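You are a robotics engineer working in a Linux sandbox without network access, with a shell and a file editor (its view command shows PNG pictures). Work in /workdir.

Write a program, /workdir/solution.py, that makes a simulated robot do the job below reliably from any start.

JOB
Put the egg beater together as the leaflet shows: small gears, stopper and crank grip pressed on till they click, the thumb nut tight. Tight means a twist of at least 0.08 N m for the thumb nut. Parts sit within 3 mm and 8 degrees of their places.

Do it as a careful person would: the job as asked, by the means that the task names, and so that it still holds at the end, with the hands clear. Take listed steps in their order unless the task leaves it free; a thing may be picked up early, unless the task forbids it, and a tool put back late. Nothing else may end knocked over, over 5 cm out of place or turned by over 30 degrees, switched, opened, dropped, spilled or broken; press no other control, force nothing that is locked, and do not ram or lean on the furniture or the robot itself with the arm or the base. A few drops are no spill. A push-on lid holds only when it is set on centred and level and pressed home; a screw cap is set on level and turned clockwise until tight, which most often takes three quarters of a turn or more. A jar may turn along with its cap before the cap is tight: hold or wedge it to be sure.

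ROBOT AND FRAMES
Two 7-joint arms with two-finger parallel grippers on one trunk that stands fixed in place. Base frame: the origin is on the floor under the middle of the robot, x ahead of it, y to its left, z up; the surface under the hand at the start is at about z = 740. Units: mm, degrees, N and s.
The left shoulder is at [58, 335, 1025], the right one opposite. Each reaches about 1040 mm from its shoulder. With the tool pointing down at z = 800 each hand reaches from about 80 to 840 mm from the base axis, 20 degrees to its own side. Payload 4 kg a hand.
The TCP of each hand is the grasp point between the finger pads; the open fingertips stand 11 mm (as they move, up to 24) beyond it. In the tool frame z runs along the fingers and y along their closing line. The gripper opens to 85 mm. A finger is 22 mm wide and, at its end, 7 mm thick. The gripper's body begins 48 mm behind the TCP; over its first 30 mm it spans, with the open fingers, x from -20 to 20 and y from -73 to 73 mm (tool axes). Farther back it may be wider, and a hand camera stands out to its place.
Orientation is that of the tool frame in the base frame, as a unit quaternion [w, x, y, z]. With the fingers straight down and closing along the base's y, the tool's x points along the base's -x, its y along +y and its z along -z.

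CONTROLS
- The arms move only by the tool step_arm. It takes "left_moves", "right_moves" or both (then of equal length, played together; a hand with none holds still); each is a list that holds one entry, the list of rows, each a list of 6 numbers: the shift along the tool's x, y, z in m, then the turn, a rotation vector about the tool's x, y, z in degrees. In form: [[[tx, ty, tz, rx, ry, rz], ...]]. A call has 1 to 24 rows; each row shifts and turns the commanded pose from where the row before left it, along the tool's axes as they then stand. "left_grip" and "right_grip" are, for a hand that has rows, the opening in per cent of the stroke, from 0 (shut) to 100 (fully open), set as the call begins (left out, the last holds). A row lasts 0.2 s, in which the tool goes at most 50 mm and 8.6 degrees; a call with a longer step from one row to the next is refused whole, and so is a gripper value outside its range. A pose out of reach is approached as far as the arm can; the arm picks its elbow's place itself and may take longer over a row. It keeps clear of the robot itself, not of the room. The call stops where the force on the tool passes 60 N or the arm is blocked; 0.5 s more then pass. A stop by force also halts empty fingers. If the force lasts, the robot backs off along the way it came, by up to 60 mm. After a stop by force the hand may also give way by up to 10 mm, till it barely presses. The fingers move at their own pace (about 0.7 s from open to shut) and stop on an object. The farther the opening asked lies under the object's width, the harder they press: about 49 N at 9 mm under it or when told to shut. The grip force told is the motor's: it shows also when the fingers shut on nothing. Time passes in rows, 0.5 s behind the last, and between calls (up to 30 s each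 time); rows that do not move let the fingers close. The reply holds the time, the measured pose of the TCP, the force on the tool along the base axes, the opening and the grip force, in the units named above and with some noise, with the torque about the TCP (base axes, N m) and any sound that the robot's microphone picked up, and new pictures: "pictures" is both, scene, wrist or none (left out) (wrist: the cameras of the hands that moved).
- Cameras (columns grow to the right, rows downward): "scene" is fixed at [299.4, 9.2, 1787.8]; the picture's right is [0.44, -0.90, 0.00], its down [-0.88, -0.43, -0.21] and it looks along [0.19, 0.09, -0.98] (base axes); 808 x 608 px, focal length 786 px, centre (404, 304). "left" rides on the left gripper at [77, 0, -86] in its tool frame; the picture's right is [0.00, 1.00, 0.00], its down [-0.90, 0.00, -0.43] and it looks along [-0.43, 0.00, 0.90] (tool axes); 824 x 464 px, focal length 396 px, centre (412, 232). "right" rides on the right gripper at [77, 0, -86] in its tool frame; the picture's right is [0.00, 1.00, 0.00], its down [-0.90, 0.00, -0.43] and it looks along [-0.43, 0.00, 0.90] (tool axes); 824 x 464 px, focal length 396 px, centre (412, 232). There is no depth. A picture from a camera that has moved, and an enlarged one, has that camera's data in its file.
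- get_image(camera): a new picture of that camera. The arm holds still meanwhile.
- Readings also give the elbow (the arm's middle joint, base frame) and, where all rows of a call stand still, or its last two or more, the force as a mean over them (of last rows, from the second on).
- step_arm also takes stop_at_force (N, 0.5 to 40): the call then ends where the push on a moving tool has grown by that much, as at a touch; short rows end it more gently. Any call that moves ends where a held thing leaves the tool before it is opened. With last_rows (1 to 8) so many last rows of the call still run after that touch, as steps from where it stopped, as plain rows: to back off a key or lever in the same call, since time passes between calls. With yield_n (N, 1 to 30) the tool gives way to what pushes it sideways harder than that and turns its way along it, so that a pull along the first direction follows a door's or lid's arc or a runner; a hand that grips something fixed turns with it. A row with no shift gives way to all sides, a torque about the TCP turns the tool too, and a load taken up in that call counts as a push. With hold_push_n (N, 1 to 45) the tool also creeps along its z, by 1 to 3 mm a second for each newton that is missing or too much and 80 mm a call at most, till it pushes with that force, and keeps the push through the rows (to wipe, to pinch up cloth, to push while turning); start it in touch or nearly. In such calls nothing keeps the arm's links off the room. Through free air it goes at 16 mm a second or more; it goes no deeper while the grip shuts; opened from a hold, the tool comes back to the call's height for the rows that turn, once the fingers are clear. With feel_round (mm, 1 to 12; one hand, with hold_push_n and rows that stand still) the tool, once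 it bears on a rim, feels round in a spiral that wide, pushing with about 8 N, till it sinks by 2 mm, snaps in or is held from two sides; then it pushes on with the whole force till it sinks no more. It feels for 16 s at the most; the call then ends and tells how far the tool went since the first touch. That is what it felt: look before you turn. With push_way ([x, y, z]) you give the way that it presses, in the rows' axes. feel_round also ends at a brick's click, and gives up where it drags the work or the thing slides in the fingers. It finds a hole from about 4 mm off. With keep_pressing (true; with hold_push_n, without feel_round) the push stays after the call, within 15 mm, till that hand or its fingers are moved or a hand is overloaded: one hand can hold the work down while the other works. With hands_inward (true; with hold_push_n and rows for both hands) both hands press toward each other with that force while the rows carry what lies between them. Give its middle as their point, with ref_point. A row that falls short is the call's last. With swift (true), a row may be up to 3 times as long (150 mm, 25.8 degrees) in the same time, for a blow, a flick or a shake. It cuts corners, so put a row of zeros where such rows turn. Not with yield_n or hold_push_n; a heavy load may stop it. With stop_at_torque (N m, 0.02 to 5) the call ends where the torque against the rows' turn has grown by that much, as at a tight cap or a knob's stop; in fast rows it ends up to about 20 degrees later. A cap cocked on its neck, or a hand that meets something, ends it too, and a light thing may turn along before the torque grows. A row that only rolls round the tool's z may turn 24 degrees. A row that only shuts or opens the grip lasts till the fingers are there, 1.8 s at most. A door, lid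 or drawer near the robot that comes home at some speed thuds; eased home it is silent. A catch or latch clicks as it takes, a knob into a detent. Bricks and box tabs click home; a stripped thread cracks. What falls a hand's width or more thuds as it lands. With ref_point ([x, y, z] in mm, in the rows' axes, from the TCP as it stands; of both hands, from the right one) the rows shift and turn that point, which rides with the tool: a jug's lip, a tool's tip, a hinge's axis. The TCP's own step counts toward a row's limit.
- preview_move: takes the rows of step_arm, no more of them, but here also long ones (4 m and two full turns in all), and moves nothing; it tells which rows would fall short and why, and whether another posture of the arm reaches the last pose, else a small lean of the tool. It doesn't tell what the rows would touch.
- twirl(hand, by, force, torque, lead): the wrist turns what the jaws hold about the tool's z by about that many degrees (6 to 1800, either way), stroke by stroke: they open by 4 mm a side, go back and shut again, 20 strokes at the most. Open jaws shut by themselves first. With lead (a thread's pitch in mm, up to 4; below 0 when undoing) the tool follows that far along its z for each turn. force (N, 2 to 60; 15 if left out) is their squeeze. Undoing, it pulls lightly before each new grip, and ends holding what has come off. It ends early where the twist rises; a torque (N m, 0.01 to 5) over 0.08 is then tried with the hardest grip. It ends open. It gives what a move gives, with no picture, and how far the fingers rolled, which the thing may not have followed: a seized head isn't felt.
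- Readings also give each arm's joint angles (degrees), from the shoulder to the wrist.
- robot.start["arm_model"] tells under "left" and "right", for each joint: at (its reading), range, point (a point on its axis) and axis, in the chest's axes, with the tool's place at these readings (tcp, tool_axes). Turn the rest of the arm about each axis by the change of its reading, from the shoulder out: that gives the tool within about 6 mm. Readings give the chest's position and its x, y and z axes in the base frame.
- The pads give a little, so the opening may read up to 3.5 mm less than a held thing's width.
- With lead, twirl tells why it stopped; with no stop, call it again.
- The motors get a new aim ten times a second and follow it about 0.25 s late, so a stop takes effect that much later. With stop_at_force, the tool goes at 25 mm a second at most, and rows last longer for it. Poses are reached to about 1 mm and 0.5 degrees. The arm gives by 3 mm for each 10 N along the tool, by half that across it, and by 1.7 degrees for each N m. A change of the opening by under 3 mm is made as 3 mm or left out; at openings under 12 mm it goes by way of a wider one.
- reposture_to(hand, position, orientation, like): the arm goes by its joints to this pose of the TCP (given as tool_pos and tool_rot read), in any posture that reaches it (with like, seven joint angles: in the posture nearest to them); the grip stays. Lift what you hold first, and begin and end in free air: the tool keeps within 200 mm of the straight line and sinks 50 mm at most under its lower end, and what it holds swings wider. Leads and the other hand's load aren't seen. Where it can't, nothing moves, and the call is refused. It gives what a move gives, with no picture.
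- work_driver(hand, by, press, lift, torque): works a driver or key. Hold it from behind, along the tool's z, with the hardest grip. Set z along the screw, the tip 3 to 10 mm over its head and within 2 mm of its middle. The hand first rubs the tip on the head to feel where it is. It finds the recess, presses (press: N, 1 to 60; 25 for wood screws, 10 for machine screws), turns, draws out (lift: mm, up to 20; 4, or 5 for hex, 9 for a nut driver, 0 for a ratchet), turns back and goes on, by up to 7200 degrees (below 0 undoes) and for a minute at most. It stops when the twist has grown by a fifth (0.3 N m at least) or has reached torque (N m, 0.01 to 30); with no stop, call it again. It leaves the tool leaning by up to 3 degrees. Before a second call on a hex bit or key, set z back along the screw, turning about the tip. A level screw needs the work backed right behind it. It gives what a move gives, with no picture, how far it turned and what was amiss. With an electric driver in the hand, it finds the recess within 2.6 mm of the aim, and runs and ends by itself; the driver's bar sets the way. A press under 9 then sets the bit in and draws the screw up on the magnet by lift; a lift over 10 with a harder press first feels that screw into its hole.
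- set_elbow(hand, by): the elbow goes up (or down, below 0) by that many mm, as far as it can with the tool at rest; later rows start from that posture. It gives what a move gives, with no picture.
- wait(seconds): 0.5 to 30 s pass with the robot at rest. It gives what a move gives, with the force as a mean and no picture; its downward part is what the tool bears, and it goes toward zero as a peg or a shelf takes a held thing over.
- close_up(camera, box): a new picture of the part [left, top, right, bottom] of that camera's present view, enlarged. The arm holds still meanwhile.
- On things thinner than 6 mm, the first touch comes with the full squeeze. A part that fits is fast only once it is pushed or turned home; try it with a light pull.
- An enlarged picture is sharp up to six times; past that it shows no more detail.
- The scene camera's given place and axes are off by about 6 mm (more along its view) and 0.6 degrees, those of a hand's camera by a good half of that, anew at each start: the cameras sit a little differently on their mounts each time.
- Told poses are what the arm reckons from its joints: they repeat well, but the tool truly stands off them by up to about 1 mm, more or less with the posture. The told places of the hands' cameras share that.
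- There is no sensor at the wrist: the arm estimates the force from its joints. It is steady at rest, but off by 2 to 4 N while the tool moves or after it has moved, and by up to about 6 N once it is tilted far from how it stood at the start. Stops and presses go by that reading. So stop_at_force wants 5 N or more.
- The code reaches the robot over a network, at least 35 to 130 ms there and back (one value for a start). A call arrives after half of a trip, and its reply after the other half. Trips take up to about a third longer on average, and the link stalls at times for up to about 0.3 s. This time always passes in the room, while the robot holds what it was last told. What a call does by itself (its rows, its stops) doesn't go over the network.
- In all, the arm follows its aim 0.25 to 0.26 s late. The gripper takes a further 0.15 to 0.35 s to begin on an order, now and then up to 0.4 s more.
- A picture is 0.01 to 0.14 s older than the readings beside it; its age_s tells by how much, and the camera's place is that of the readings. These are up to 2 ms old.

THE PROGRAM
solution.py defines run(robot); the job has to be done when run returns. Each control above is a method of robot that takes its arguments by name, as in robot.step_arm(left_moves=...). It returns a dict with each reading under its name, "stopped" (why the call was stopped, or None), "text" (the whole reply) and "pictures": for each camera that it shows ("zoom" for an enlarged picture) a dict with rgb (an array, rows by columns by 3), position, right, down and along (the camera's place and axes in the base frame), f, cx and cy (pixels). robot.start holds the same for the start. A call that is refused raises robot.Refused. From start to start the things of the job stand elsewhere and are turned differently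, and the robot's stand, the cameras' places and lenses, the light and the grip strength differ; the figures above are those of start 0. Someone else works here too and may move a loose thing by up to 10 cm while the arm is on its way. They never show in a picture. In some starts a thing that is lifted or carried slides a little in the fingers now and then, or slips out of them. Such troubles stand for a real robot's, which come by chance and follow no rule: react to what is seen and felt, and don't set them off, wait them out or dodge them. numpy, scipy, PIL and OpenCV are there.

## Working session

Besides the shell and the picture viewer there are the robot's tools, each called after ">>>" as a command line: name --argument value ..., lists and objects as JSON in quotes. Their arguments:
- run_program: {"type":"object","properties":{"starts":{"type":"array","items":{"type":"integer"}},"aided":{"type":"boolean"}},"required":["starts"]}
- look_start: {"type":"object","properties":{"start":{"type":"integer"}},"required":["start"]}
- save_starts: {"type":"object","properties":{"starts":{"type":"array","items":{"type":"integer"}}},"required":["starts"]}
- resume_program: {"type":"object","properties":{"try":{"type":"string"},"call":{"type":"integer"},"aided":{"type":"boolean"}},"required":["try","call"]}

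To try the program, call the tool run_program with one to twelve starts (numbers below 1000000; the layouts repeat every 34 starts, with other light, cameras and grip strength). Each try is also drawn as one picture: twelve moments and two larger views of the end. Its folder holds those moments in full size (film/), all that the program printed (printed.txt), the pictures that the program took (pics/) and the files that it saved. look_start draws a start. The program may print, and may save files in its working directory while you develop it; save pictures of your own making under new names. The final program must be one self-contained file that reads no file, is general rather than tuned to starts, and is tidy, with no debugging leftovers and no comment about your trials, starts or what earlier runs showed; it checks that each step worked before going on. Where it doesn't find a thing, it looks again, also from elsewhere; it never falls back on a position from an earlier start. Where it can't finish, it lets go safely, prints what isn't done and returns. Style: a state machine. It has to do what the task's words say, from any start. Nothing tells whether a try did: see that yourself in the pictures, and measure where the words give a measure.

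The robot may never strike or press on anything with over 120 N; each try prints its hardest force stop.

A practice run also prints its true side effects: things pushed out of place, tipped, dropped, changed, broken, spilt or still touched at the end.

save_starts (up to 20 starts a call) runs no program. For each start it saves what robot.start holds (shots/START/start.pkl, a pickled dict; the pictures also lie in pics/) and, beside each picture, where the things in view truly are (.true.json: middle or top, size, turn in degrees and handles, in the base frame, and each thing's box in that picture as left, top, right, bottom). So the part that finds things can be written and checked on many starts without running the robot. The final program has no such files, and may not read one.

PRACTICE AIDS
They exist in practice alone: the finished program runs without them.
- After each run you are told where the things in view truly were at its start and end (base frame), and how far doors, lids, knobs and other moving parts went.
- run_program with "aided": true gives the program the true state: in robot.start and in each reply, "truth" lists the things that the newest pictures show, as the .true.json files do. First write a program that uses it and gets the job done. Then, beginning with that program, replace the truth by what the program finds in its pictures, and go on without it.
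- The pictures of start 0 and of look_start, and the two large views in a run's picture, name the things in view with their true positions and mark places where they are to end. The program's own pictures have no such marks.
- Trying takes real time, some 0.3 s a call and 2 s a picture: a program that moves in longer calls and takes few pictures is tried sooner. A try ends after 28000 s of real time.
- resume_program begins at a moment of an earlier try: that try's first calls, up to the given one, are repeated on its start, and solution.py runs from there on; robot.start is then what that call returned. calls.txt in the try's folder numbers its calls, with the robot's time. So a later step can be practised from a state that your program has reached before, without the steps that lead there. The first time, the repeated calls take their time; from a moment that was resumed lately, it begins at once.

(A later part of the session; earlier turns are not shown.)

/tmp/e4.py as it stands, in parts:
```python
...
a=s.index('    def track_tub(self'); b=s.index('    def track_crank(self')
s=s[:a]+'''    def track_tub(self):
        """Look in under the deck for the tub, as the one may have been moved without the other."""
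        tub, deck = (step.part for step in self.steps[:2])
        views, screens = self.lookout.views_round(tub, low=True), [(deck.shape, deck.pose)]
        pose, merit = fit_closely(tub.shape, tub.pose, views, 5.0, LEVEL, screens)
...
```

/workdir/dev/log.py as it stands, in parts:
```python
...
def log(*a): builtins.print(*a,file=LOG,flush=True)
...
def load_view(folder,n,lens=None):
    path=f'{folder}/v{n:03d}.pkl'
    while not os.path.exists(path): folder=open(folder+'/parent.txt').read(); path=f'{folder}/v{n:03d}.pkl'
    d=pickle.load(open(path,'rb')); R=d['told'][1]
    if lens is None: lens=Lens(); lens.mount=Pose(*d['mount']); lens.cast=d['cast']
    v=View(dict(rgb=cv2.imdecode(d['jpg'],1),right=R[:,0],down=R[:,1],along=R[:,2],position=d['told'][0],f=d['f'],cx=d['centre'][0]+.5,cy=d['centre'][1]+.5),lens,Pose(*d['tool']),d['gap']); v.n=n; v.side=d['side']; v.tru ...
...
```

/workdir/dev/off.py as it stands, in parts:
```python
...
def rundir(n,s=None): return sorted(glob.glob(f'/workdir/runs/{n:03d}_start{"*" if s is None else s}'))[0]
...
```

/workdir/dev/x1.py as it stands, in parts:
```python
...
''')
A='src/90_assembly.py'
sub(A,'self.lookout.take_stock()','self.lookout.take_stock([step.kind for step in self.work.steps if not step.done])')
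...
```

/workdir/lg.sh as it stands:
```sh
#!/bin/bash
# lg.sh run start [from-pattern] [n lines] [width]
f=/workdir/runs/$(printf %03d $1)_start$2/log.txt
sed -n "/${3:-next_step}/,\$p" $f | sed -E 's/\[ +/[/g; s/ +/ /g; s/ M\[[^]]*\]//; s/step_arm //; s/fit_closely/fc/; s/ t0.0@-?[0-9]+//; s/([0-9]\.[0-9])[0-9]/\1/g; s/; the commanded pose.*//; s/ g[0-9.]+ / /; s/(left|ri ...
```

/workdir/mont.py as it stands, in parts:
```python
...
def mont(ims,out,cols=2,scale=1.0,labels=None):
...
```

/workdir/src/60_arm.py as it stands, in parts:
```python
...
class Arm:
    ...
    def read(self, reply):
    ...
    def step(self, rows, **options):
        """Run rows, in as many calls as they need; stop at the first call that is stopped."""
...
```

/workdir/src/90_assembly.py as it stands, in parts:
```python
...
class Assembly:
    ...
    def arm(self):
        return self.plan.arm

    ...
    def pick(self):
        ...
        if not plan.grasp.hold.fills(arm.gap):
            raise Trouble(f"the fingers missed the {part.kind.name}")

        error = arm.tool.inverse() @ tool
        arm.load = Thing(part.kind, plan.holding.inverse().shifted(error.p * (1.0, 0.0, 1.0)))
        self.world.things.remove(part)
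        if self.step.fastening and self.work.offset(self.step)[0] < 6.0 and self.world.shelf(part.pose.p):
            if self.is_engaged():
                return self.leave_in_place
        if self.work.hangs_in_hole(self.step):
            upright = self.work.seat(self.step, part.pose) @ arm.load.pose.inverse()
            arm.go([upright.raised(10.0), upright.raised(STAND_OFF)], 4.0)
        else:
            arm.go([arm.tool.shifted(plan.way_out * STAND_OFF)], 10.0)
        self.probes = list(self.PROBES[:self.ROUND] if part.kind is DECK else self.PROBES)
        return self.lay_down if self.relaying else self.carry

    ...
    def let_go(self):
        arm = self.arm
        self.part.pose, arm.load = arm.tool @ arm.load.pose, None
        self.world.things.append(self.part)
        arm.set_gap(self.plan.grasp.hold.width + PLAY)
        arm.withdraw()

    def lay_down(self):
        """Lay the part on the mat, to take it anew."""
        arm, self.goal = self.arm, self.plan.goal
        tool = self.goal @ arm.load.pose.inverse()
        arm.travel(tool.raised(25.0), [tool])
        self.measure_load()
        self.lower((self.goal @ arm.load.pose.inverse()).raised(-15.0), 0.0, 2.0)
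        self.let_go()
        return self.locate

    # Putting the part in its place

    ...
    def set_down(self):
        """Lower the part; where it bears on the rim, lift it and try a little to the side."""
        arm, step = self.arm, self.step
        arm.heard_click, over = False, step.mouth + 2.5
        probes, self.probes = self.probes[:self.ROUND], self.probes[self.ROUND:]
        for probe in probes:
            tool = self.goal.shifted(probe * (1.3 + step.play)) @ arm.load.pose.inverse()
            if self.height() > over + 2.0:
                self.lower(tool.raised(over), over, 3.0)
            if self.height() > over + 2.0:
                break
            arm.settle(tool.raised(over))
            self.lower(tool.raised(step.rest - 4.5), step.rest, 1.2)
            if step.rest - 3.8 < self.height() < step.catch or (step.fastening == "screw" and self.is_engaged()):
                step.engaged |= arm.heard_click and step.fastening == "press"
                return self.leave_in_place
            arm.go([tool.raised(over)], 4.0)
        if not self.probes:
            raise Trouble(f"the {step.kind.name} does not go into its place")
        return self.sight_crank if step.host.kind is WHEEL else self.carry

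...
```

```bash
cd /workdir; ./lg.sh 43 132 "locate" 45 150; grep -n "collar" runs/043_start128/log.txt | tail -8 | cut -c1-160
```

```text
== locate @106 t494 deck on the tub 
 fc deck v31,32 f4 [666.4 250.8 758.9] y96.0 d[0.6 0.4 -0.0] a0.2 ok 0.8
== sight_tub @114 t506 deck on the tub 
 fc tub v33 f3 [478.5 21.0 748. ] y64.7 d[0.1 1. 0. ] a0.3 ok 0.8
== pick @117 t509 deck on the tub left cost 0.0 w14L0 relay False way [0. 0. 1.] tool-tilt 0
 #119 l {'g': 28.2} -> [666.5 250.8 835.9] F[-1.6 -1.6 -0.4] gap 23.8 
 fc deck v34 f3 [666.0 250.6 758.9] y96.0 d[-0.4 -0.1 -0.0] a0.0 ok 0.9
 #122 l {'stop_at_f': 9.0} -> [665.8 251. 790.7] F[-0.2 -0.8 0.9] gap 23.8 
 #123 l {'g': 0.0} -> [665.9 251.1 791.7] F[0.6 -2.1 0.4] gap 13.9 
== align @126 t524 deck on the tub 
 fit_held deck v35 [478.8 21.1 846.7] t1.1@-136 y64.5 d[-0.0 0.1 -0.2] a0.7 ok 0.9
 height 11.0
 #131 l {'stop_at_f': 8.0} -> [478.8 22.7 873.5] F[-0.8 -1.3 -0.1] gap 13.9 
 height 7.5
 #135 l {'stop_at_f': 8.0} -> [479.5 21. 871.9] F[-2.1 0.9 0.8] gap 13.9 TOUCH 
 height 5.9
 #136 l {'stop_at_f': 8.0} -> [478.8 21.6 871.6] F[-1.8 -0.8 0. ] gap 13.9 TOUCH 
 height 5.6
 #137 l {'stop_at_f': 12.0} -> [479.3 21.1 871.4] F[-2.3 -0.4 0.6] gap 13.9 TOUCH 
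 height 5.4
 height 8.1
 #142 l {'stop_at_f': 8.0} -> [483. 23.5 871.5] F[-1.4 1.6 -0.6] gap 13.9 TOUCH 
 height 5.5
 #143 l {'stop_at_f': 8.0} -> [482.4 23.1 871.4] F[-0.1 1.1 -0.4] gap 13.9 TOUCH 
 height 5.4
 #144 l {'stop_at_f': 12.0} -> [482.7 24. 871.6] F[-1.6 0.1 0.7] gap 13.9 TOUCH 
 height 5.6
 height 7.6
 #149 l {'stop_at_f': 8.0} -> [479.5 25. 871.6] F[0.6 -1.6 1.3] gap 13.9 TOUCH 
 height 5.6
 #150 l {'stop_at_f': 8.0} -> [479.3 25.2 871.7] F[-1.8 0.6 1.7] gap 13.9 TOUCH 
 height 5.7
 #151 l {'stop_at_f': 12.0} -> [479.5 24.9 871.8] F[-1.6 -1.1 0.6] gap 13.9 TOUCH 
 height 5.8
 height 7.3
 #156 l {'stop_at_f': 8.0} -> [476.8 22.9 871.2] F[-1.6 -0.3 1.7] gap 13.9 TOUCH 
 height 5.2
 #157 l {'stop_at_f': 8.0} -> [476.4 22.9 871.6] F[-0.9 -0.5 0.3] gap 13.9 TOUCH 
 height 5.6
 #158 l {'stop_at_f': 12.0} -> [476.7 23. 871.6] F[-1.7 0.3 2.2] gap 13.9 TOUCH 
 height 5.6
 height 8.2
 #163 l {'stop_at_f': 8.0} -> [476.2 19.6 871.4] F[-2. -1.7 0.5] gap 13.9 TOUCH 
 height 5.4
 #164 l {'stop_at_f': 8.0} -> [476.2 19.6 871.4] F[-2.2 -0.1 1.6] gap 13.9 TOUCH 
337:== set_down @482 t1250 collar on the post 
344:== leave_in_place @487 t1262 collar on the post 
346:== check @489 t1265 collar on the post 
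349:   fit_closely collar v99,100 f6 [ 589.06 -132.46  856.52] t2.5@-123 y159.1 d[ 0.78  0.27 -0.9 ] a2.4 ok 0.94
351:== judge @495 t1277 collar on the post offset [0.63 0.16] tilt 2.5 engaged False tight False
352:== review @495 t1277 collar on the post 
353:== next_step @495 t1277 collar on the post 
642:   fit collar v154,155 f3 [ 591.73 -127.77  856.6 ] t0.0@0 y156.3 d[-0.09  0.01  0.  ] a0.0 ok 0.73
```

```bash
cd /workdir; ./lg.sh 43 130 "== align.*stopper" 110 150
```

```text
== align @375 t1042 stopper pressed in 
 fit_held stopper v81 [654.9 -101.9 840.9] t0.3@54 y-14.0 d[-0.4 -0.6 -1.7] a0.3 ok 0.9
 fc deck v82 f3 [690.0 -30.2 833. ] y-87.0 d[-1.3 0.5 0. ] a0.3 ok 0.9
 fit deck v82 f4 [690.0 -30.2 833.0] y-87.0 d[-0. -0. 0.0] a0.0 ok 0.9
 height 8.7
 #384 r {'stop_at_f': 8.0} -> [651.1 -100.2 864.7] F[-0.1 -0.2 6.1] gap 23.9 
 height 1.3
== leave_in_place @384 t1054 stopper pressed in 
 #385 r {'g': 40.0} -> [651.4 -100.1 864.8] F[-0.2 0.8 -0.6] gap 34.4 heard: snap
== check @386 t1058 stopper pressed in 
 fc deck v83,84 f3 [691.3 -29.2 833. ] y-87.2 d[1.3 1.0 0. ] a0.2 ok 0.9
 fit deck v83,84 f4 [691.3 -29.2 833.0] y-87.2 d[-0. -0. 0.0] a0.0 ok 0.9
 fc stopper v83,84 f6 [654.9 -100.2 828.3] t1.2@-175 y-11.6 d[-0.6 -0.7 -1.0] a2.6 ok 0.8
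== judge @392 t1064 stopper pressed in offset [0.1 0.3] tilt 1.2 engaged False tight False
== press @392 t1064 stopper pressed in 
 #394 r {'g': 0.0} -> [654.3 -99.4 895. ] F[-1. 1.3 -0.4] gap 0.0 
 #396 r {'stop_at_f': 6.0} -> [655.1 -100.1 869.8] F[0.1 0.7 1.8] gap 0.0 
 #397 r {'hold_push': 11.0} -> [655. -99.9 869.7] F[-3.7 -0.9 11.6] gap 0.0 
 #398 r {'hold_push': 18.0} -> [655.1 -99.9 869.7] F[-6. -1.9 18.4] gap 0.0 
 #399 r {'hold_push': 25.0} -> [655.2 -99.9 869.6] F[-6.6 -2.3 24.7] gap 0.0 
 #400 r {'hold_push': 32.0} -> [655.5 -99.8 869.5] F[-7.1 -2.1 33. ] gap 0.0 
 #401 r {'hold_push': 39.0} -> [655.5 -99.9 869.5] F[-5.9 -3. 38.9] gap 0.0 
 #402 r {'hold_push': 45.0} -> [655.6 -99.7 869.4] F[-5.1 -1.8 44.5] gap 0.0 
 #403 r {'hold_push': 45.0} -> [655.7 -99.8 869.5] F[-3. -0.6 44.6] gap 0.0 
 #404 r {'hold_push': 33.8} -> [655.7 -99.9 869.6] F[1.7 2.5 33.8] gap 0.0 
 #405 r {'hold_push': 24.8} -> [655.1 -100.1 869.5] F[3.4 3.5 25.1] gap 0.0 
 #406 r {'hold_push': 15.8} -> [654. -99.9 869.9] F[3.3 3.6 15.2] gap 0.0 
 #407 r {'hold_push': 6.8} -> [653.5 -100.4 870.1] F[2.3 3.5 7.2] gap 0.0 
 #408 r {'hold_push': 2.0} -> [653. -100.9 869.9] F[0. 2.3 2.2] gap 0.0 
 #409 r {'hold_push': 2.0} -> [654. -100.9 869.9] F[-2.4 1.6 2.2] gap 0.0 
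 #410 r {'g': 23.5} -> [653.6 -101.3 870. ] F[-2.7 1.1 2.1] gap 19.9 
== check @411 t1128 stopper pressed in 
 fc deck v85,86 f3 [692.2 -29.1 833. ] y-87.1 d[0.9 0.0 0. ] a0.1 ok 0.9
 fit deck v85,86 f4 [692.2 -29.1 833.0] y-87.1 d[-0. -0. 0.0] a0.0 ok 0.9
 fc stopper v85,86 f6 [655.7 -100.2 828.1] t0.5@-14 y-9.5 d[-0.2 -0.0 -0.2] a2.6 ok 0.8
== judge @417 t1134 stopper pressed in offset [0.1 0.1] tilt 0.5 engaged False tight False
== press @417 t1134 stopper pressed in 
 #419 r {'g': 0.0} -> [656.4 -99.6 895.1] F[0. 0.3 0.5] gap 0.0 
 #421 r {'stop_at_f': 6.0} -> [656.5 -100.3 870. ] F[-0.5 0.4 1.8] gap 0.0 
 #422 r {'hold_push': 11.0} -> [656.5 -100.3 870. ] F[-1.9 -0.9 10.9] gap 0.0 
 #423 r {'hold_push': 18.0} -> [656.7 -100.3 869.9] F[-3.9 -1.5 17.5] gap 0.0 
 #424 r {'hold_push': 25.0} -> [656.9 -100.2 869.8] F[-7. -2.6 25.8] gap 0.0 
 #425 r {'hold_push': 32.0} -> [656.9 -100.1 869.8] F[-5.3 -2.7 31.6] gap 0.0 
 #426 r {'hold_push': 39.0} -> [657.3 -100.4 869.4] F[-6.1 -3.3 38.5] gap 0.0 
 #427 r {'hold_push': 45.0} -> [657.4 -100.3 869.3] F[-5.5 -2.7 44.7] gap 0.0 
 #428 r {'hold_push': 45.0} -> [657.6 -100.2 869.3] F[-4.8 -2.4 45.2] gap 0.0 
 #430 r {'hold_push': 36.0} -> [657.6 -100. 869.4] F[3. 0.9 36.1] gap 0.0 
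 #431 r {'hold_push': 27.0} -> [656.9 -100.1 869.5] F[4.2 2.3 26.8] gap 0.0 
 #432 r {'hold_push': 18.0} -> [655.7 -100.1 869.5] F[4.3 2. 18.8] gap 0.0 
 #433 r {'hold_push': 9.0} -> [655.2 -100.1 869.7] F[3.4 1.9 8.9] gap 0.0 
 #434 r {'hold_push': 2.0} -> [653.5 -101.3 869.9] F[1.4 2.1 2. ] gap 0.0 
 #435 r {'hold_push': 2.0} -> [655. -100.8 869.7] F[-2.1 0.8 2.1] gap 0.0 
 #436 r {'g': 23.5} -> [656.4 -102.2 869.9] F[-0.2 0. 3.4] gap 19.9 
== check @437 t1207 stopper pressed in 
 fc deck v87,88 f3 [691.9 -28.5 833. ] y-87.1 d[-0.3 0.6 0. ] a0.0 ok 0.9
 fit deck v87,88 f4 [691.9 -28.5 833.1] y-87.1 d[-0.0 -0.0 0.1] a0.0 ok 0.9
 fc stopper v87,88 f6 [655.3 -99.8 828.1] t2.0@57 y-6.8 d[-0.0 -0.2 -0.0] a3.3 ok 0.9
== judge @443 t1215 stopper pressed in offset [0.3 0.0] tilt 2.0 engaged False tight False
== press @443 t1215 stopper pressed in 
 #445 r {'g': 0.0} -> [655.3 -98.9 894.7] F[-0.1 0.3 0.1] gap 0.0 
 #447 r {'stop_at_f': 6.0} -> [655.7 -99.2 870.1] F[-0.3 1. 3.5] gap 0.0 
 #448 r {'hold_push': 11.0} -> [655.7 -99.3 870. ] F[-2.9 -0.6 11.8] gap 0.0 
 #449 r {'hold_push': 18.0} -> [655.9 -99.3 869.9] F[-5.3 -1.9 18.6] gap 0.0 
 #450 r {'hold_push': 25.0} -> [656. -99.3 869.8] F[-4.8 -1.4 24.9] gap 0.0 
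 #451 r {'hold_push': 32.0} -> [656.1 -99.3 869.8] F[-5.5 -1.9 32.3] gap 0.0 
 #452 r {'hold_push': 39.0} -> [656.3 -99.2 869.5] F[-6.5 -2.7 39.7] gap 0.0 
 #453 r {'hold_push': 45.0} -> [656.3 -99.2 869.5] F[-4. -1.9 45.5] gap 0.0 
 #454 r {'hold_push': 45.0} -> [656.4 -99.1 869.4] F[-2.1 -1.6 44.8] gap 0.0 
 #456 r {'hold_push': 36.0} -> [656.4 -99. 869.5] F[1.6 0.9 36.1] gap 0.0 
 #457 r {'hold_push': 27.0} -> [655.2 -98.9 869.6] F[4.4 2.5 26.8] gap 0.0 
 #458 r {'hold_push': 18.0} -> [655.1 -99.7 869.7] F[3.9 3.6 16.4] gap 0.0 
 #459 r {'hold_push': 9.0} -> [654.6 -99.7 870.1] F[3.6 3.8 8.6] gap 0.0 
 #460 r {'hold_push': 2.0} -> [654.5 -100.1 870.1] F[1.4 2. 3. ] gap 0.0 
 #461 r {'hold_push': 2.0} -> [654.4 -99.3 870. ] F[-1.1 0.1 1.3] gap 0.0 
 #462 r {'g': 23.5} -> [654.4 -99.2 870.1] F[-0.6 0.8 0.3] gap 19.9 
== check @463 t1286 stopper pressed in 
 fc deck v89,90 f3 [691.3 -28.7 833. ] y-87.0 d[-0.5 -0.1 0. ] a0.1 ok 0.9
 fit deck v89,90 f4 [691.3 -28.7 832.8 ] y-87.0 d[0.0 -0. -0.2 ] a0.0 ok 0.9
 fc stopper v89,90 f6 [655.3 -99.6 827.9] t1.5@-113 y-6.5 d[0.4 0.4 0.0] a3.5 ok 0.9
== judge @469 t1293 stopper pressed in offset [0.3 0.1] tilt 1.5 engaged False tight False
== review @469 t1293 stopper pressed in 
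 fit whisk with its gear v89,90 f3 [693.6 -72.0 832.8 ] y-131.9 d[-0.9 1.4 0. ] a0.0 ok 0.8
 fit whisk with its gear v89,90 f3 [690.2 16.2 832.8 ] y167.9 d[1.9 0.3 0. ] a0.4 ok 0.8
== locate @469 t1293 crank wheel on the post 
 recognise crank wheel v91,92 0.8 [416.9 152.1 748.1] y-92.1
== pick @477 t1308 crank wheel on the post right cost 1.3 w30L10 relay False way [0. 0. 1.] tool-tilt 10
 #481 r {'g': 47.1} -> [412.8 143.9 827.7] F[-0.7 1.9 0.4] gap 39.7 
 fc crank wheel v93 f3 [416.1 151.8 748.1] y-92.4 d[-0.7 -0.2 0.0] a0.3 ok 0.8
 #484 r {'stop_at_f': 9.0} -> [416.3 150.1 784.5] F[-0.3 0.3 0. ] gap 39.7 
 #485 r {'stop_at_f': 9.0} -> [415.3 151.5 787. ] F[0.3 0.3 -0.4] gap 39.7 
 #486 r {'g': 0.0} -> [414.9 150.5 786.9] F[0.4 0.1 -0.5] gap 30.0 
== align @489 t1330 crank wheel on the post 
 fit_held crank wheel v94 [689.9 -30.1 882.8] t0.5@72 y-87.4 d[-0.6 0.2 0.0] a0.9 ok 0.9
 fc deck v95 f3 [691.2 -28.9 833. ] y-87.0 d[-0.1 -0.2 0. ] a0.0 ok 1.0
 fit deck v95 f4 [691.2 -28.9 833.1] y-87.1 d[0.0 -0.0 0.1] a0.0 ok 1.0
 height 41.7
 #495 r {'stop_at_f': 8.0} -> [690.7 -32.2 905.5] F[0.5 1.2 -0.2] gap 30.0 
 height 29.7
 #499 r {'stop_at_f': 8.0} -> [690.8 -31. 876.7] F[-0.1 1.2 0.8] gap 30.0 
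 #500 r {'stop_at_f': 8.0} -> [691. -30.8 876.6] F[-0.2 1. 0.7] gap 30.0 TOUCH 
 height 0.8
== leave_in_place @500 t1359 crank wheel on the post 
 #501 r {'g': 47.1} -> [691. -30.7 876.5] F[0.3 1.3 0.4] gap 39.7 
== check @502 t1362 crank wheel on the post 
 fc deck v96,97 f3 [691. -28.9 833. ] y-87.0 d[-0.2 -0.0 0. ] a0.0 ok 0.8
 fit deck v96,97 f4 [691. -29.0 833.1] y-87.0 d[0. -0.0 0.1] a0.0 ok 0.8
 fc crank wheel v96,97 f6 [691.1 -28.2 837.5] t0.6@-125 y-87.2 d[0.0 0.1 -0.4] a0.8 ok 0.8
== judge @508 t1369 crank wheel on the post offset [0.8 0.3] tilt 0.6 engaged False tight False
== review @508 t1369 crank wheel on the post 
== locate @508 t1369 collar on the post 
```

```bash
cd /workdir; grep "fit deck\|^== press\|^== tighten\|^== align" runs/043_start113/log.txt | sed -E 's/ +/ /g; s/ t0.0@0//; s/ d\[.*//' | cut -c1-70 | uniq | head -70; cat runs/043_start130/printed.txt; ls runs/043_start130 | grep -v pkl
```

```text
 fit deck v1,2,3,4 f3 [699.91 88.28 759. ] y93.8
== align @188 t649 deck on the tub 
== align @229 t713 first whisk in its hole 
 fit deck v58 f4 [747.47 -98.62 833.22] y-89.1
 fit deck v59,60 f4 [747.44 -99.27 832.64] y-89.2
 fit deck v61,62 f4 [747.69 -99.13 833.2 ] y-89.3
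== align @299 t822 second whisk in its hole 
 fit deck v75 f4 [747.85 -97.69 834.04] y-89.1
 fit deck v76,77 f4 [747.07 -98.79 832.94] y-89.2
== align @334 t883 first small gear pressed on 
 fit deck v82 f4 [747.2 -98.72 832.61] y-89.2
 fit deck v83,84 f4 [747.89 -99.09 832.75] y-88.8
== press @352 t920 first small gear pressed on 
 fit deck v85,86 f4 [747.89 -99.21 833.01] y-88.6
== align @388 t1001 second small gear pressed on 
 fit deck v91 f4 [747.58 -99.45 832.76] y-88.7
 fit deck v92,93 f4 [747.7 -98.91 833.22] y-88.6
== press @404 t1025 second small gear pressed on 
 fit deck v94,95 f4 [746.93 -98.22 833.79] y-88.7
== align @444 t1114 stopper pressed in 
 fit deck v100 f4 [746.56 -98.31 833.26] y-88.7
 fit deck v101,102 f4 [746.52 -98.14 832.47] y-88.1
== press @461 t1139 stopper pressed in 
 fit deck v103,104 f4 [746.84 -98.08 832.5 ] y-88.1
== align @502 t1229 crank wheel on the post 
 fit deck v109 f4 [748.01 -98.63 832.63] y-88.3
 fit deck v110,111 f4 [748.15 -99.2 832.27] y-88.3
== align @536 t1286 collar on the post 
 fit deck v116 f4 [748.18 -99.27 833.08] y-88.3
 fit deck v117,118 f4 [748.22 -98.4 833.14] y-88.3
== align @570 t1357 thumb nut tight 
 fit deck v123 f4 [748.12 -99.01 833.31] y-88.2
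 fit deck v124,125 f4 [749.16 -98.48 833.87] y-88.3
== tighten @587 t1383 thumb nut tight 
 fit deck v126 f4 [748.91 -99.02 832.66] y-88.4
 fit deck v127 f4 [750.51 -99.64 832.36] y-88.5
 fit deck v128 f4 [752.04 -99.65 832.54] y-88.6
 fit deck v129 f4 [753.82 -99.46 832.6 ] y-88.6
 fit deck v130 f4 [755.66 -98.95 832.48] y-88.6
 fit deck v131 f4 [756.8 -98.24 832.81] y-89.1
 fit deck v132 f4 [758.92 -98.09 833.02] y-89.1
 fit deck v133,134 f4 [760.61 -98.03 832.24] y-88.7
== align @898 t2166 crank grip pressed on 
 fit deck v139 f4 [760.51 -95.42 832.9 ] y-88.7
 fit deck v140,141 f4 [760.35 -97.77 832.32] y-88.8
== press @915 t2192 crank grip pressed on 
 fit deck v142,143 f4 [760. -97.42 831.86] y-88.7
 fit deck v144,145 f4 [760.96 -96.79 833.92] y-88.8
Could not make sure of: stopper pressed in.
calls.txt
film
film.png
log.txt
pics
printed.txt
solution.py
```

```bash
cd /workdir; cat > /tmp/e5.py <<'X'
import sys,re; sys.path.insert(0,'dev'); from sub import sub
sub('src/90_assembly.py','''                step.engaged |= arm.heard_click and step.fastening == "press"
                return self.leave_in_place
''','''                return self.leave_in_place
''')
sub('src/90_assembly.py','''        self.let_go()
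        self.on_the_work = True
''','''        self.let_go()
        self.step.engaged |= self.arm.heard_click and self.step.fastening == "press"
        self.on_the_work = True
''')
X
python3 /tmp/e5.py; sed -n 1,50p src/10_geometry.py; cat src/45_gripper.py src/75_planning.py
```

```text
import contextlib
import functools
import itertools
import math
import re
from dataclasses import dataclass, field

import cv2
import numpy as np
from scipy.linalg import eigh
from scipy.spatial.transform import Rotation

# ---------------------------------------------------------------------------
# Geometry (mm and degrees)
# ---------------------------------------------------------------------------

UP = np.array([0.0, 0.0, 1.0])


def unit(v):
    v = np.asarray(v, float)
    return v / np.maximum(np.linalg.norm(v, axis=-1, keepdims=True), 1e-12)


def turn(axis, degrees):
    """Rotation matrix about an axis."""
    return Rotation.from_rotvec(unit(axis) * math.radians(degrees)).as_matrix()


def heading(degrees):
    return np.array([math.cos(math.radians(degrees)), math.sin(math.radians(degrees)), 0.0])


def bearing(v):
    return math.degrees(math.atan2(v[1], v[0]))


def angle_between(a, b):
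    return math.degrees(math.acos(np.clip(unit(a) @ unit(b), -1.0, 1.0)))


def wrap(degrees, period=360.0):
    return (degrees + period / 2) % period - period / 2


def frame(z, x_hint=(1.0, 0.0, 0.0)):
    """Rotation matrix with this z axis and its x axis as near to the hint as can be."""
    z = unit(z)
    y = np.cross(z, x_hint)
    if np.linalg.norm(y) < 1e-6:


# ---------------------------------------------------------------------------
# The gripper (tool frame)
# ---------------------------------------------------------------------------

STROKE = 85.0
PAD_WIDTH = 22.0
WRIST_TO_TCP = 309.0
FINGERS_DOWN = np.diag([-1.0, 1.0, -1.0])
CAMERA_IN_TOOL = Pose((77.0, 0.0, -86.0), frame((-0.4314, 0.0, 0.9021), (0.0, 1.0, 0.0)))


def fingertip(gap):
    """How far the fingertips stand beyond the TCP; they swing on links."""
    link = 57.15
    return 24.4 - link + math.sqrt(link ** 2 - (gap / 2 - 5.7) ** 2)


@functools.lru_cache(maxsize=64)
def finger_blocks(gap, play=0.0):
    """Boxes round both fingers, from their tips back to the knuckles, as they open from gap by play."""
    inner, outer, tip = gap / 2, (gap + play) / 2, fingertip(gap)
    knuckle = float(np.interp(gap + play, (0.0, 34.0, STROKE), (63.0, 68.0, 75.0)))
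    one = [((-11, inner, tip - 7), (11, outer + 7.5, tip)),
           ((-11, inner, tip - 38), (11, outer + 13, tip - 7)),
           ((-14, inner + 1, tip - 42), (14, outer + 22, tip - 27)),
           ((-20, inner - 2, tip - 62), (20, outer + 33, tip - 39)),
           ((-20, 0, -60), (20, (outer + 33 + knuckle) / 2, tip - 58)),
           ((-22, 0, -98), (22, knuckle, -48))]
    other = [((low[0], -high[1], low[2]), (high[0], -low[1], high[2])) for low, high in one]
    return np.array(one + other, float)


def behind_fingers(eye, points, gap):
    """Whether the fingers are between an eye and each of some points."""
    rays = points - eye + 1e-9
    a, b = np.transpose(finger_blocks(gap) - eye, (1, 2, 0))[..., None] / rays.T[:, None]
    enter, leave = np.minimum(a, b).max(axis=0), np.maximum(a, b).min(axis=0)
    return ((enter < leave) & (enter < 1.0) & (leave > 0.0)).any(axis=0)


@functools.lru_cache(maxsize=None)
def gripper_skin(gap, play=0.0, inset=0.0):
    """Points all over the gripper, its camera and the wrist, whose outlines are drawn wide unless they are inset."""
    parts = [box_skin(low + inset, high - inset, 4.5 if high[0] < 12 else 11.0)
             for low, high in finger_blocks(gap, play)]
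    housings = [((35, -16, -145), (100, 16, -83)), ((-59, -22, -127), (-30, 22, -83)),
                ((-40, -50, -172), (82, 50, -141))]
    parts += [box_skin(np.add(low, inset), np.subtract(high, inset), 14.0) for low, high in housings]
    parts += [ring(40.0 - inset, z, 16) for z in (-88, -104, -122)]
    parts += [ring(50.0 - inset, z, 12) for z in range(-190, -380, -30)]
    return np.vstack(parts)


# ---------------------------------------------------------------------------
# Choosing how to take a part and set it down
# ---------------------------------------------------------------------------

SPINS = np.arange(0, 360, 15)
PLAY = 10.0
BRUSH = 3.4


def exit_shifts(way):
    return [way * mm for mm in (5, 12, 25, STAND_OFF)] + [way * STAND_OFF + UP * mm for mm in (20, 45, 70)]


class Grasp:
    """A way of holding a part: the tool's pose in the part's frame, at each of the spins about its axis.

    In a skew grasp the fingers come down askew to a lying part, which swings into line as they shut.
    """

    def __init__(self, kind, hold, tool, cost, skew=0.0):
        self.hold, self.cost = hold, hold.penalty + cost + abs(skew) / 20
        play = PLAY + 0.5 * abs(skew)
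        self.opening = hold.width + play
        self.skin, self.core = gripper_skin(hold.width, play), gripper_skin(hold.width, play, BRUSH)
        pivot = Pose(UP * np.mean(hold.span))
        askew = pivot @ Pose(R=turn((1, 0, 0), skew)) @ pivot.inverse() @ tool
        self.holding, self.taking = ([Pose().spun(spin) @ pose for spin in SPINS] for pose in (tool, askew))
        skin = gripper_skin(hold.width + play - 7.0, 7.0)
        tools = self.taking if kind.shape.spin_period == 360 else self.taking[:1]
        gaps = [min(kind.shape.distance(backed(t, mm).apply(skin)).min() for mm in (0, 15)) for t in tools]
        self.usable = np.resize(np.array(gaps) > 1.0, len(SPINS)) & np.isfinite(cost)


def round_grasp(kind, hold, lean, depth, shallow=False, skew=0.0):
    """The tool leans about its closing line, and the pads' leading corner goes to a depth.

    A shallow grasp keeps the pads within the part's girth, so that they clear the top that it lies on.
    """
    tip, side = fingertip(hold.width), 1.0 if lean <= 0 else -1.0
    aside = float(np.interp(abs(lean), (0, 20, 45, 70), (11, 5, 0, -5)))
    if shallow:
        aside = max(aside, PAD_WIDTH * math.cos(math.radians(lean)) - hold.width / 2 + 1.5, -2.6)
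    R = turn((0, 1, 0), lean) @ FINGERS_DOWN
    corner = R @ (side * PAD_WIDTH / 2, 0.0, tip)
    flip = turn((1, 0, 0), 180 if hold.from_below else 0)
    tool = Pose(UP * depth + flip @ (np.array([-side * aside, 0.0, 0.0]) - corner), flip @ R)
    sideways, _, along = tool.local(UP * np.linspace(*hold.span, 12)[:, None]).T
    bite = float(np.minimum(PAD_WIDTH / 2 - np.abs(sideways), tip - along).max())
    cost = abs(lean) / 30 + 0.3 * max(0.0, 6.0 - bite) + 0.1 * shallow + 0.1 * (lean < 0)
    return Grasp(kind, hold, tool, cost if bite > 2.2 else np.inf, skew)


def end_grasp(kind, hold, depth, side):
    tool = Pose((fingertip(hold.width) - depth, 0.0, np.mean(hold.span)), frame((-1, 0, 0), (0, side, 0)))
    return Grasp(kind, hold, tool, 0.15 * (max(hold.depths) - depth))


@functools.lru_cache(maxsize=None)
def grasps(kind):
    """Every grasp of a part, the plainest first."""
    result = []
    for hold in kind.holds:
        if hold.endwise:
            result += [end_grasp(kind, hold, depth, side) for depth in hold.depths for side in (1, -1)]
            continue
        for lean, depth in itertools.product(hold.leans, hold.depths):
            result.append(round_grasp(kind, hold, lean, depth))
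            if 20 < hold.width < 32 and abs(lean) >= 20:
                result.append(round_grasp(kind, hold, lean, depth, shallow=True))
            if 20 < hold.width < 32 and abs(lean) >= 70 and max(kind.rests) > 45:
                result += [round_grasp(kind, hold, lean, depth, skew=skew) for skew in (-30, -15, 15, 30)]
    return sorted((grasp for grasp in result if grasp.usable.any()), key=lambda grasp: grasp.cost)


def rate_tools(arm, tools, skin, skip, rise=0.0, core=None):
    """What it costs to bring the tool to each of some poses and away again; inf where it can't be done.

    With a core, the gripper's skin may brush things at a high cost, as long as that core stays clear.
    """
    world, costs, core = arm.world, np.full(len(tools), np.inf), skin if core is None else core
    strains = np.array([arm.strain(tool) if tool.axis[2] < -0.25 else np.inf for tool in tools])
    for k in np.flatnonzero(strains < 1.0):
        strains[k] = max(strains[k], arm.strain(backed(tools[k], STAND_OFF)), arm.strain(tools[k].raised(rise)))
    able = np.flatnonzero(strains < 1.0)
    standing = [thing for thing in world.things if thing.kind is not MAT_KIND]
    able = able[world.clearance([tools[k] for k in able], skin[skin[:, 2] > -60.0], standing) > 0.4]
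    able = able[world.clearance([tools[k] for k in able], core, skip) > 0.4]
    way_in = ((0, 6), (15, 2), (30, 0), (STAND_OFF, 0), (STAND_OFF, 25), (STAND_OFF, 55))
    for k in able:
        near = [backed(tools[k], back).raised(up) for back, up in way_in]
        room = world.clearance(near, skin, skip).min()
        if room > 1.0 or (core is not skin and world.clearance(near, core, skip).min() > 0.4):
            costs[k] = (1.5 * strains[k] ** 2 + (angle_between(tools[k].axis, -UP) / 45) ** 2
                        + float(np.interp(room, (-3.0, 1.0, 7.0), (12.0, 1.8, 0.0)))
                        + 0.1 * world.trespass(tools[k].apply(skin), tools[k].p))
    return costs


@dataclass
class Target:
    """Where a part is to go, spun by any multiple of period; at rise above it, the camera should show the marks."""
    pose: Pose
    period: int = 15
    rise: float = 40.0
    marks: np.ndarray = None


@dataclass
class Plan:
    """One arm takes a part with a grasp, moves it out along a way, and sets it down at a goal."""
    cost: float
    arm: Arm
    grasp: Grasp
    taking: Pose
    holding: Pose
    way_out: np.ndarray
    goal: Pose


class Planner:
    """Plans for one part as it lies."""

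    def __init__(self, thing, arms, banned=()):
        self.thing, self.arms, self.banned = thing, arms, banned
        self.world = arms[0].world
        hull = thing.hull
        self.pose = thing.pose.raised(float(np.clip((self.world.floor(hull) - hull[:, 2]).max(), 0.0, 2.0)))
        self.pick_costs, self.ways_out = {}, {}

    def picks(self, arm, grasp):
        if (arm, grasp) not in self.pick_costs:
            tools = [self.pose @ tool for tool in grasp.taking]
            costs = rate_tools(arm, tools, grasp.skin, (self.thing,), 80.0, grasp.core)
            costs[~grasp.usable] = np.inf
            for k, tool in enumerate(tools):
                costs[k] += 2.0 * sum(arm is other and tool.angle(pose) < 25 for other, pose in self.banned)
            self.pick_costs[arm, grasp] = costs
        return self.pick_costs[arm, grasp]

    def places(self, arm, grasp, target):
        tools = [target.pose @ tool for tool in grasp.holding]
        costs = rate_tools(arm, tools, grasp.skin, (self.thing,), target.rise)
        for k in np.flatnonzero(np.isfinite(costs)) if target.marks is not None else ():
            shown = arm.would_see(target.marks, tools[k].raised(target.rise), grasp.hold.width)
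            costs[k] += np.interp(shown, (0.16, 0.32), (5.0, 0.0))
        return costs

    def room(self, pose, skin, shifts):
        return self.world.clearance([pose.shifted(shift) for shift in shifts], skin, (self.thing,)).min()

    def exits(self):
        """The ways along which the part itself can come free."""
        hull = self.thing.shape.hull
        least = min(self.room(self.pose, hull, [np.zeros(3)]), 0.0) - 1.0
        ways = [UP] + [slanted(slant, azimuth) for slant in (30, 60, 85) for azimuth in range(0, 360, 45)]
        return [way for way in ways if self.room(self.pose, hull, exit_shifts(way)) > least]

    def way_out(self, grasp, k):
        """The steepest exit that the gripper can follow too, or None."""
        if (grasp, k) not in self.ways_out:
            tool, skin = self.pose @ grasp.taking[k], gripper_skin(grasp.hold.width)
            if self.room(tool, skin, [np.zeros(3)]) < 0.0:
                skin = gripper_skin(grasp.hold.width, 0.0, BRUSH)
            least = min(self.room(tool, skin, [np.zeros(3)]) - 0.3, 0.5)
            self.ways_out[grasp, k] = next(
                (way for way in self.exits if self.room(tool, skin, exit_shifts(way)) > least), None)
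        return self.ways_out[grasp, k]

    def hidden(self, tool):
        """The share of the part that the camera cannot see as the fingers stand before it."""
        return 1.0 - self.world.shows(self.thing, backed(self.pose @ tool, STAND_OFF).apply(CAMERA_IN_TOOL.p))

    def to(self, target, limit=np.inf):
        """The cheapest plan that brings the part to a target."""
        best = None
        allowed = (SPINS[None] - SPINS[:, None]) % target.period == 0
        for grasp, arm in itertools.product(grasps(self.thing.kind), self.arms):
            if grasp.cost >= limit:
                break
            picks = self.picks(arm, grasp)
            if grasp.cost + picks.min() >= limit:
                continue
            totals = np.where(allowed, grasp.cost + picks[:, None] + self.places(arm, grasp, target), np.inf)
            for k in np.argsort(totals.min(axis=1)):
                j = int(totals[k].argmin())
                if totals[k, j] >= limit:
                    break
                way = self.way_out(grasp, k)
                if way is None:
                    continue
                cost = totals[k, j] + angle_between(way, UP) / 60 + 1.5 * self.hidden(grasp.taking[k])
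                if cost < limit:
                    limit, spun = cost, target.pose.spun(SPINS[j] - SPINS[k])
                    best = Plan(cost, arm, grasp, grasp.taking[k], grasp.holding[k], way, spun)
        return best

    def by_way_of_mat(self, target, limit=np.inf):
        """The first half of the cheapest plan that lays the part on the mat and takes it anew."""
        best, kind, world = None, self.thing.kind, self.world
        for spot in free_spots(world, self.thing, (self.pose.p + target.pose.p) / 2, kind.shape.radius + 10.0):
            for rest in rests_at(kind, spot):
                first = self.to(Target(rest), limit)
                if first is not None:
                    with world.supposing(self.thing, first.goal):
                        second = Planner(self.thing, self.arms).to(target, limit - first.cost)
                    if second is not None:
                        best, limit = first, first.cost + second.cost
            if best is not None:
                break
        return best


def rests_at(kind, spot):
    """The ways that a part may be laid on a spot of the mat, but for its spin."""
    return [resting(kind.shape, turn(heading(azimuth), tilt), spot, MAT)
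            for tilt in kind.rests for azimuth in (range(0, 360, 45) if tilt else (0,))]


def free_spots(world, thing, near, least_room):
    """A few roomy places on the mat, well apart, those that are handy for both arms first."""
    places = world.the(MAT_KIND).pose.apply(level_shifts(130, 320, 15) + UP * MAT_THICKNESS)
    room = np.full(len(places), 120.0)
    for other in world.things:
        if other is not thing and other.kind is not MAT_KIND:
            room = np.minimum(room, other.shape.distance(other.pose.local(places + 10 * UP)))
    worth = room - 0.15 * np.linalg.norm(places - near, axis=1) - 0.15 * np.linalg.norm(places - (520, 0, MAT), axis=1)
    worth[room < least_room] = -np.inf
    spots = []
    while len(spots) < 4 and np.isfinite(worth.max()):
        spots.append(places[worth.argmax()])
        worth[np.linalg.norm(places - spots[-1], axis=1) < 110] = -np.inf
    return spots


def plan_laying_down(arm, grasp):
    """Where on the mat a held part is best laid: in a way that it rests, or failing that as it hangs."""
    world, load = arm.world, arm.load
    spots = free_spots(world, load, arm.tool.p, 0.6 * load.shape.radius)
    if not spots:
        raise Trouble("there is no room on the mat")
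    for spot in spots:
        rests = [rest.spun(spin) for rest in rests_at(load.kind, spot) for spin in SPINS]
        costs = rate_tools(arm, [rest @ load.pose.inverse() for rest in rests], grasp.skin, (), 40.0)
        costs[world.clearance([rest.raised(4.0) for rest in rests], load.shape.hull) < 3.5] = np.inf
        if np.isfinite(costs.min()):
            return rests[int(costs.argmin())]
    return resting(load.shape, (arm.tool @ load.pose).R, spots[0], MAT)


def plan_presses(arms, part, host):
    """Arms and tool poses whose shut fingertips meet the middle of a part's top, the best first."""
    top, options = part.pose.apply(UP * part.shape.hull[:, 2].max()), []
    for lean, arm in itertools.product(range(-30, 31, 10), arms):
        R = turn((0, 1, 0), lean) @ FINGERS_DOWN
        tip = (-np.sign(lean) * PAD_WIDTH / 2, 0.0, fingertip(0.0))
        tools = [Pose(top).spun(spin) @ Pose(-R @ tip, R) for spin in SPINS]
        costs = rate_tools(arm, tools, gripper_skin(0, 2 * PLAY), (part, host), 35.0)
        options += [(cost + abs(lean) / 10 + tool.angle(arm.tool) / 180 + tool.distance(arm.tool) / 600, arm, tool)
                    for cost, tool in zip(costs, tools) if np.isfinite(cost)]
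    return [option[1:] for option in sorted(options, key=lambda option: option[0])]


def plan_strokes(arms, part, hold, stroke=0):
    """Arms and grasps from which a part on the work can be turned clockwise by a stroke, the best first."""
    options, count = [], 1 + stroke // (SPINS[1] - SPINS[0])
    for lean, arm in itertools.product(range(-30, 31, 10), arms):
        grasp = round_grasp(part.kind, hold, lean, hold.depths[0])
        tools = [Pose(part.pose.p) @ tool for tool in grasp.holding]
        costs = rate_tools(arm, tools, grasp.skin, (part,), 10.0)
        for k, tool in enumerate(tools):
            cost = np.take(costs, k - np.arange(count), mode="wrap").max()
            if np.isfinite(cost):
                options.append((cost + abs(lean) / 10 + tool.angle(arm.tool) / 900, arm, grasp.holding[k]))
    return [option[1:] for option in sorted(options, key=lambda option: option[0])]
```

```bash
cd /workdir; ./lg.sh 43 113 "== locate.*second whisk" 1 150 ; grep -n "find_parts\|recognise\|TROUBLE\|== \(survey\|take_stock\|search\|look_afresh\)" runs/043_start113/log.txt | sed -E 's/ +/ /g' | cut -c1-210 | head -30; grep -h -A3 "== judge.*thumb nut.*tight True" runs/043_start102/log.txt | head -3; ./lg.sh 43 102 "== tighten" 200 170 | grep -B12 "== check" | head -30
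```

```text
== locate @281 t788 second whisk in its hole 
1:== survey @0 t0 deck on the tub 
13:== take_stock @78 t135 deck on the tub 
19: find_parts crank wheel [('[511.82 213.27 747.27] t0.0@0 y-31.4', 0.88)]
20: find_parts whisk [('[562.93 -73.02 770.51] t79.8@138 y37.7', 0.79), ('[ 513.61 -240.73 771.55] t81.6@151 y47.7', 0.33)]
21: find_parts crank grip [('[ 537.74 -297.92 756.84] t86.7@30 y-53.6', 0.87)]
22: find_parts small gear [('[ 783.57 -339.7 746.45] t29.2@-1 y11.6', 0.8), ('[ 745.79 -455. 748.41] t0.0@0 y5.2', 0.78)]
23: find_parts stopper [('[414.32 31.1 736.97] t15.6@38 y5.5', 0.84)]
24: find_parts thumb nut [('[ 565.18 -346.31 748.18] t0.0@0 y-0.0', 0.85)]
25: find_parts collar [('[ 642.59 -146.27 746.89] t0.0@0 y23.1', 0.87)]
26: recognise whisk v23,24 0.78 [561.17 -72.14 770.72] t80.0@138 y38.0
27: recognise whisk v25,26 0.28 [ 526.18 -245.01 771.93] t88.2@-169 y-72.6
29: recognise small gear v27,28 0.60 [ 744.26 -452.69 748.27] t0.0@0 y5.0
30: find_parts whisk []
31: find_parts whisk []
75: recognise whisk v54,55 0.81 [562. -72.26 771.22] t79.6@138 y38.5
105:== recover @245 t742 second whisk in its hole TROUBLE no loose whisk is to be seen at next_step:2299
106:== look_afresh @247 t744 second whisk in its hole 
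110:== search_seat @253 t750 second whisk in its hole 
111: recognise whisk v63,64 0.09 [748.58 -52.73 840.42] t22.7@-152 y-1.6
112:== search_table @259 t761 second whisk in its hole 
120:== take_stock @281 t784 second whisk in its hole 
124: find_parts whisk [('[ 528.57 -241.35 768.53] t79.9@13 y-32.5', 0.84)]
127: recognise whisk v71,72 0.70 [ 528.66 -240.84 771.37] t79.6@14 y-43.9
158: recognise small gear v78,79 0.74 [ 783.46 -338.46 745.67] t28.3@2 y11.4
210: recognise small gear v87,88 0.97 [ 745.61 -453.68 748.73] t0.0@0 y5.0
259: recognise stopper v96,97 0.79 [417.9 34.75 740.31] t0.0@0 y-0.7
308: recognise crank wheel v105,106 0.86 [512.06 213.8 748.2 ] t0.0@0 y-31.2
338: recognise collar v112,113 0.51 [ 641.86 -145.47 748.1 ] t0.0@0 y7.4
367: recognise thumb nut v119,120 0.62 [ 566.27 -344.85 748.39] t0.0@0 y2.1
528: recognise crank grip v135,136 0.73 [ 538.89 -296.77 756.67] t85.8@30 y-53.3
== judge @741 t1951 thumb nut tight offset [ 0.26 -0.  ] tilt 0.7 engaged False tight True
== review @741 t1951 thumb nut tight 
== next_step @741 t1951 thumb nut tight 
 #707 r {'g': 0.0} -> [531.3 -38.6 892.5] F[-1.2 -0.3 1.5] gap 29.6 
 #708 r {'hold_push': 10.0, 'stop_at_t': 0.3} -> [531.6 -36.9 892.1] F[-2.2 3.2 11. ] gap 29.6 
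 #709 r {'g': 47.1} -> [531.5 -37.3 892.1] F[0. 2.1 -1.8] gap 39.6 
 #715 r {'g': 0.0} -> [531.3 -38. 891.8] F[0.3 0.5 0.2] gap 30.0 
 #716 r {'hold_push': 10.0, 'stop_at_t': 0.3} -> [532.2 -37.6 891.3] F[-0.6 2.1 0.4] gap 29.6 STOP the torque grew by the amount asked
 #717 r {'g': 47.1} -> [532.3 -37.6 891.3] F[-0.6 2.4 0.6] gap 39.6 
 #722 r {'g': 0.0} -> [531.4 -38.6 891.6] F[1.1 1.5 -1.1] gap 30.0 
 #723 r {'hold_push': 10.0} -> [531.6 -37.6 891.1] F[-1. 2.4 9. ] gap 30.0 
 #724 r {'g': 47.1} -> [531.6 -37.5 891.1] F[-0.5 2.3 0.2] gap 40.0 
 #730 r {'g': 0.0} -> [531.1 -38.5 891.9] F[0.3 2.1 -2.1] gap 29.6 
 #731 r {'hold_push': 10.0} -> [531.7 -37.4 891. ] F[-1.7 1.1 10.6] gap 30.0 
 #732 r {'g': 47.1} -> [531.6 -37.3 891. ] F[0.3 2.1 -0.2] gap 40.0 
== check @735 t1943 thumb nut tight 
--
 #803 l {'stop_at_f': 9.0} -> [346. 176.8 773.2] F[0.9 1.4 2.5] gap 33.2 
 #804 l {'g': 0.0} -> [345.8 175.7 773.4] F[1. 1.5 2.7] gap 22.4 
== align @807 t2041 crank grip pressed on 
 fit_held crank grip v134 [529.2 -98.4 880.4] t1.5@84 y-111.1 d[0.3 -2.4 0.5] a1.1 ok 0.9
 fc deck v135 f3 [533.2 -37.9 833. ] y-93.4 d[1.8 0.3 0. ] a0.3 ok 1.0
 fit deck v135 f4 [533.2 -37.9 832.8] y-93.4 d[-0. 0. -0.1] a0.0 ok 1.0
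 fc crank wheel v135 f3 [533.5 -37.2 836.8] y-92.0 d[0.3 0.7 0. ] a0.2 ok 0.8
 height 16.1
 #816 l {'stop_at_f': 8.0} -> [532.1 -85.8 903.7] F[1.9 0.2 6.7] gap 22.4 
 height -0.0
== leave_in_place @816 t2055 crank grip pressed on 
 #817 l {'g': 38.8} -> [531.8 -85.5 902.8] F[2. 1.2 0.8] gap 32.8 
== check @818 t2060 crank grip pressed on 
--
 track_crank 1.8
 fc crank wheel v136,137 f3 [531.1 -36.9 836.8] y-91.6 d[-0.0 0.1 0. ] a0.2 ok 0.7
```

```bash
cd /workdir; ls v | head -60; cat > /tmp/t12.py <<'X'
exec(open('/workdir/dev/off.py').read())
ims=[]
for s in (107,132):
    d=rundir(43,s); txt=open(d+'/log.txt').read()
    for ns in re.findall(r'fit_closely tub v(\d+),(\d+)',txt)[-1:]:
        ims+=[load_view(d,int(n)).rgb for n in ns]
mont(ims,'/workdir/v/a.png',2,1.0,list(range(len(ims))))
X
python3 /tmp/t12.py
```

```text
a.png
b.png
m0.png
m1.png
m2.png
tub76.png
tub97.png
```

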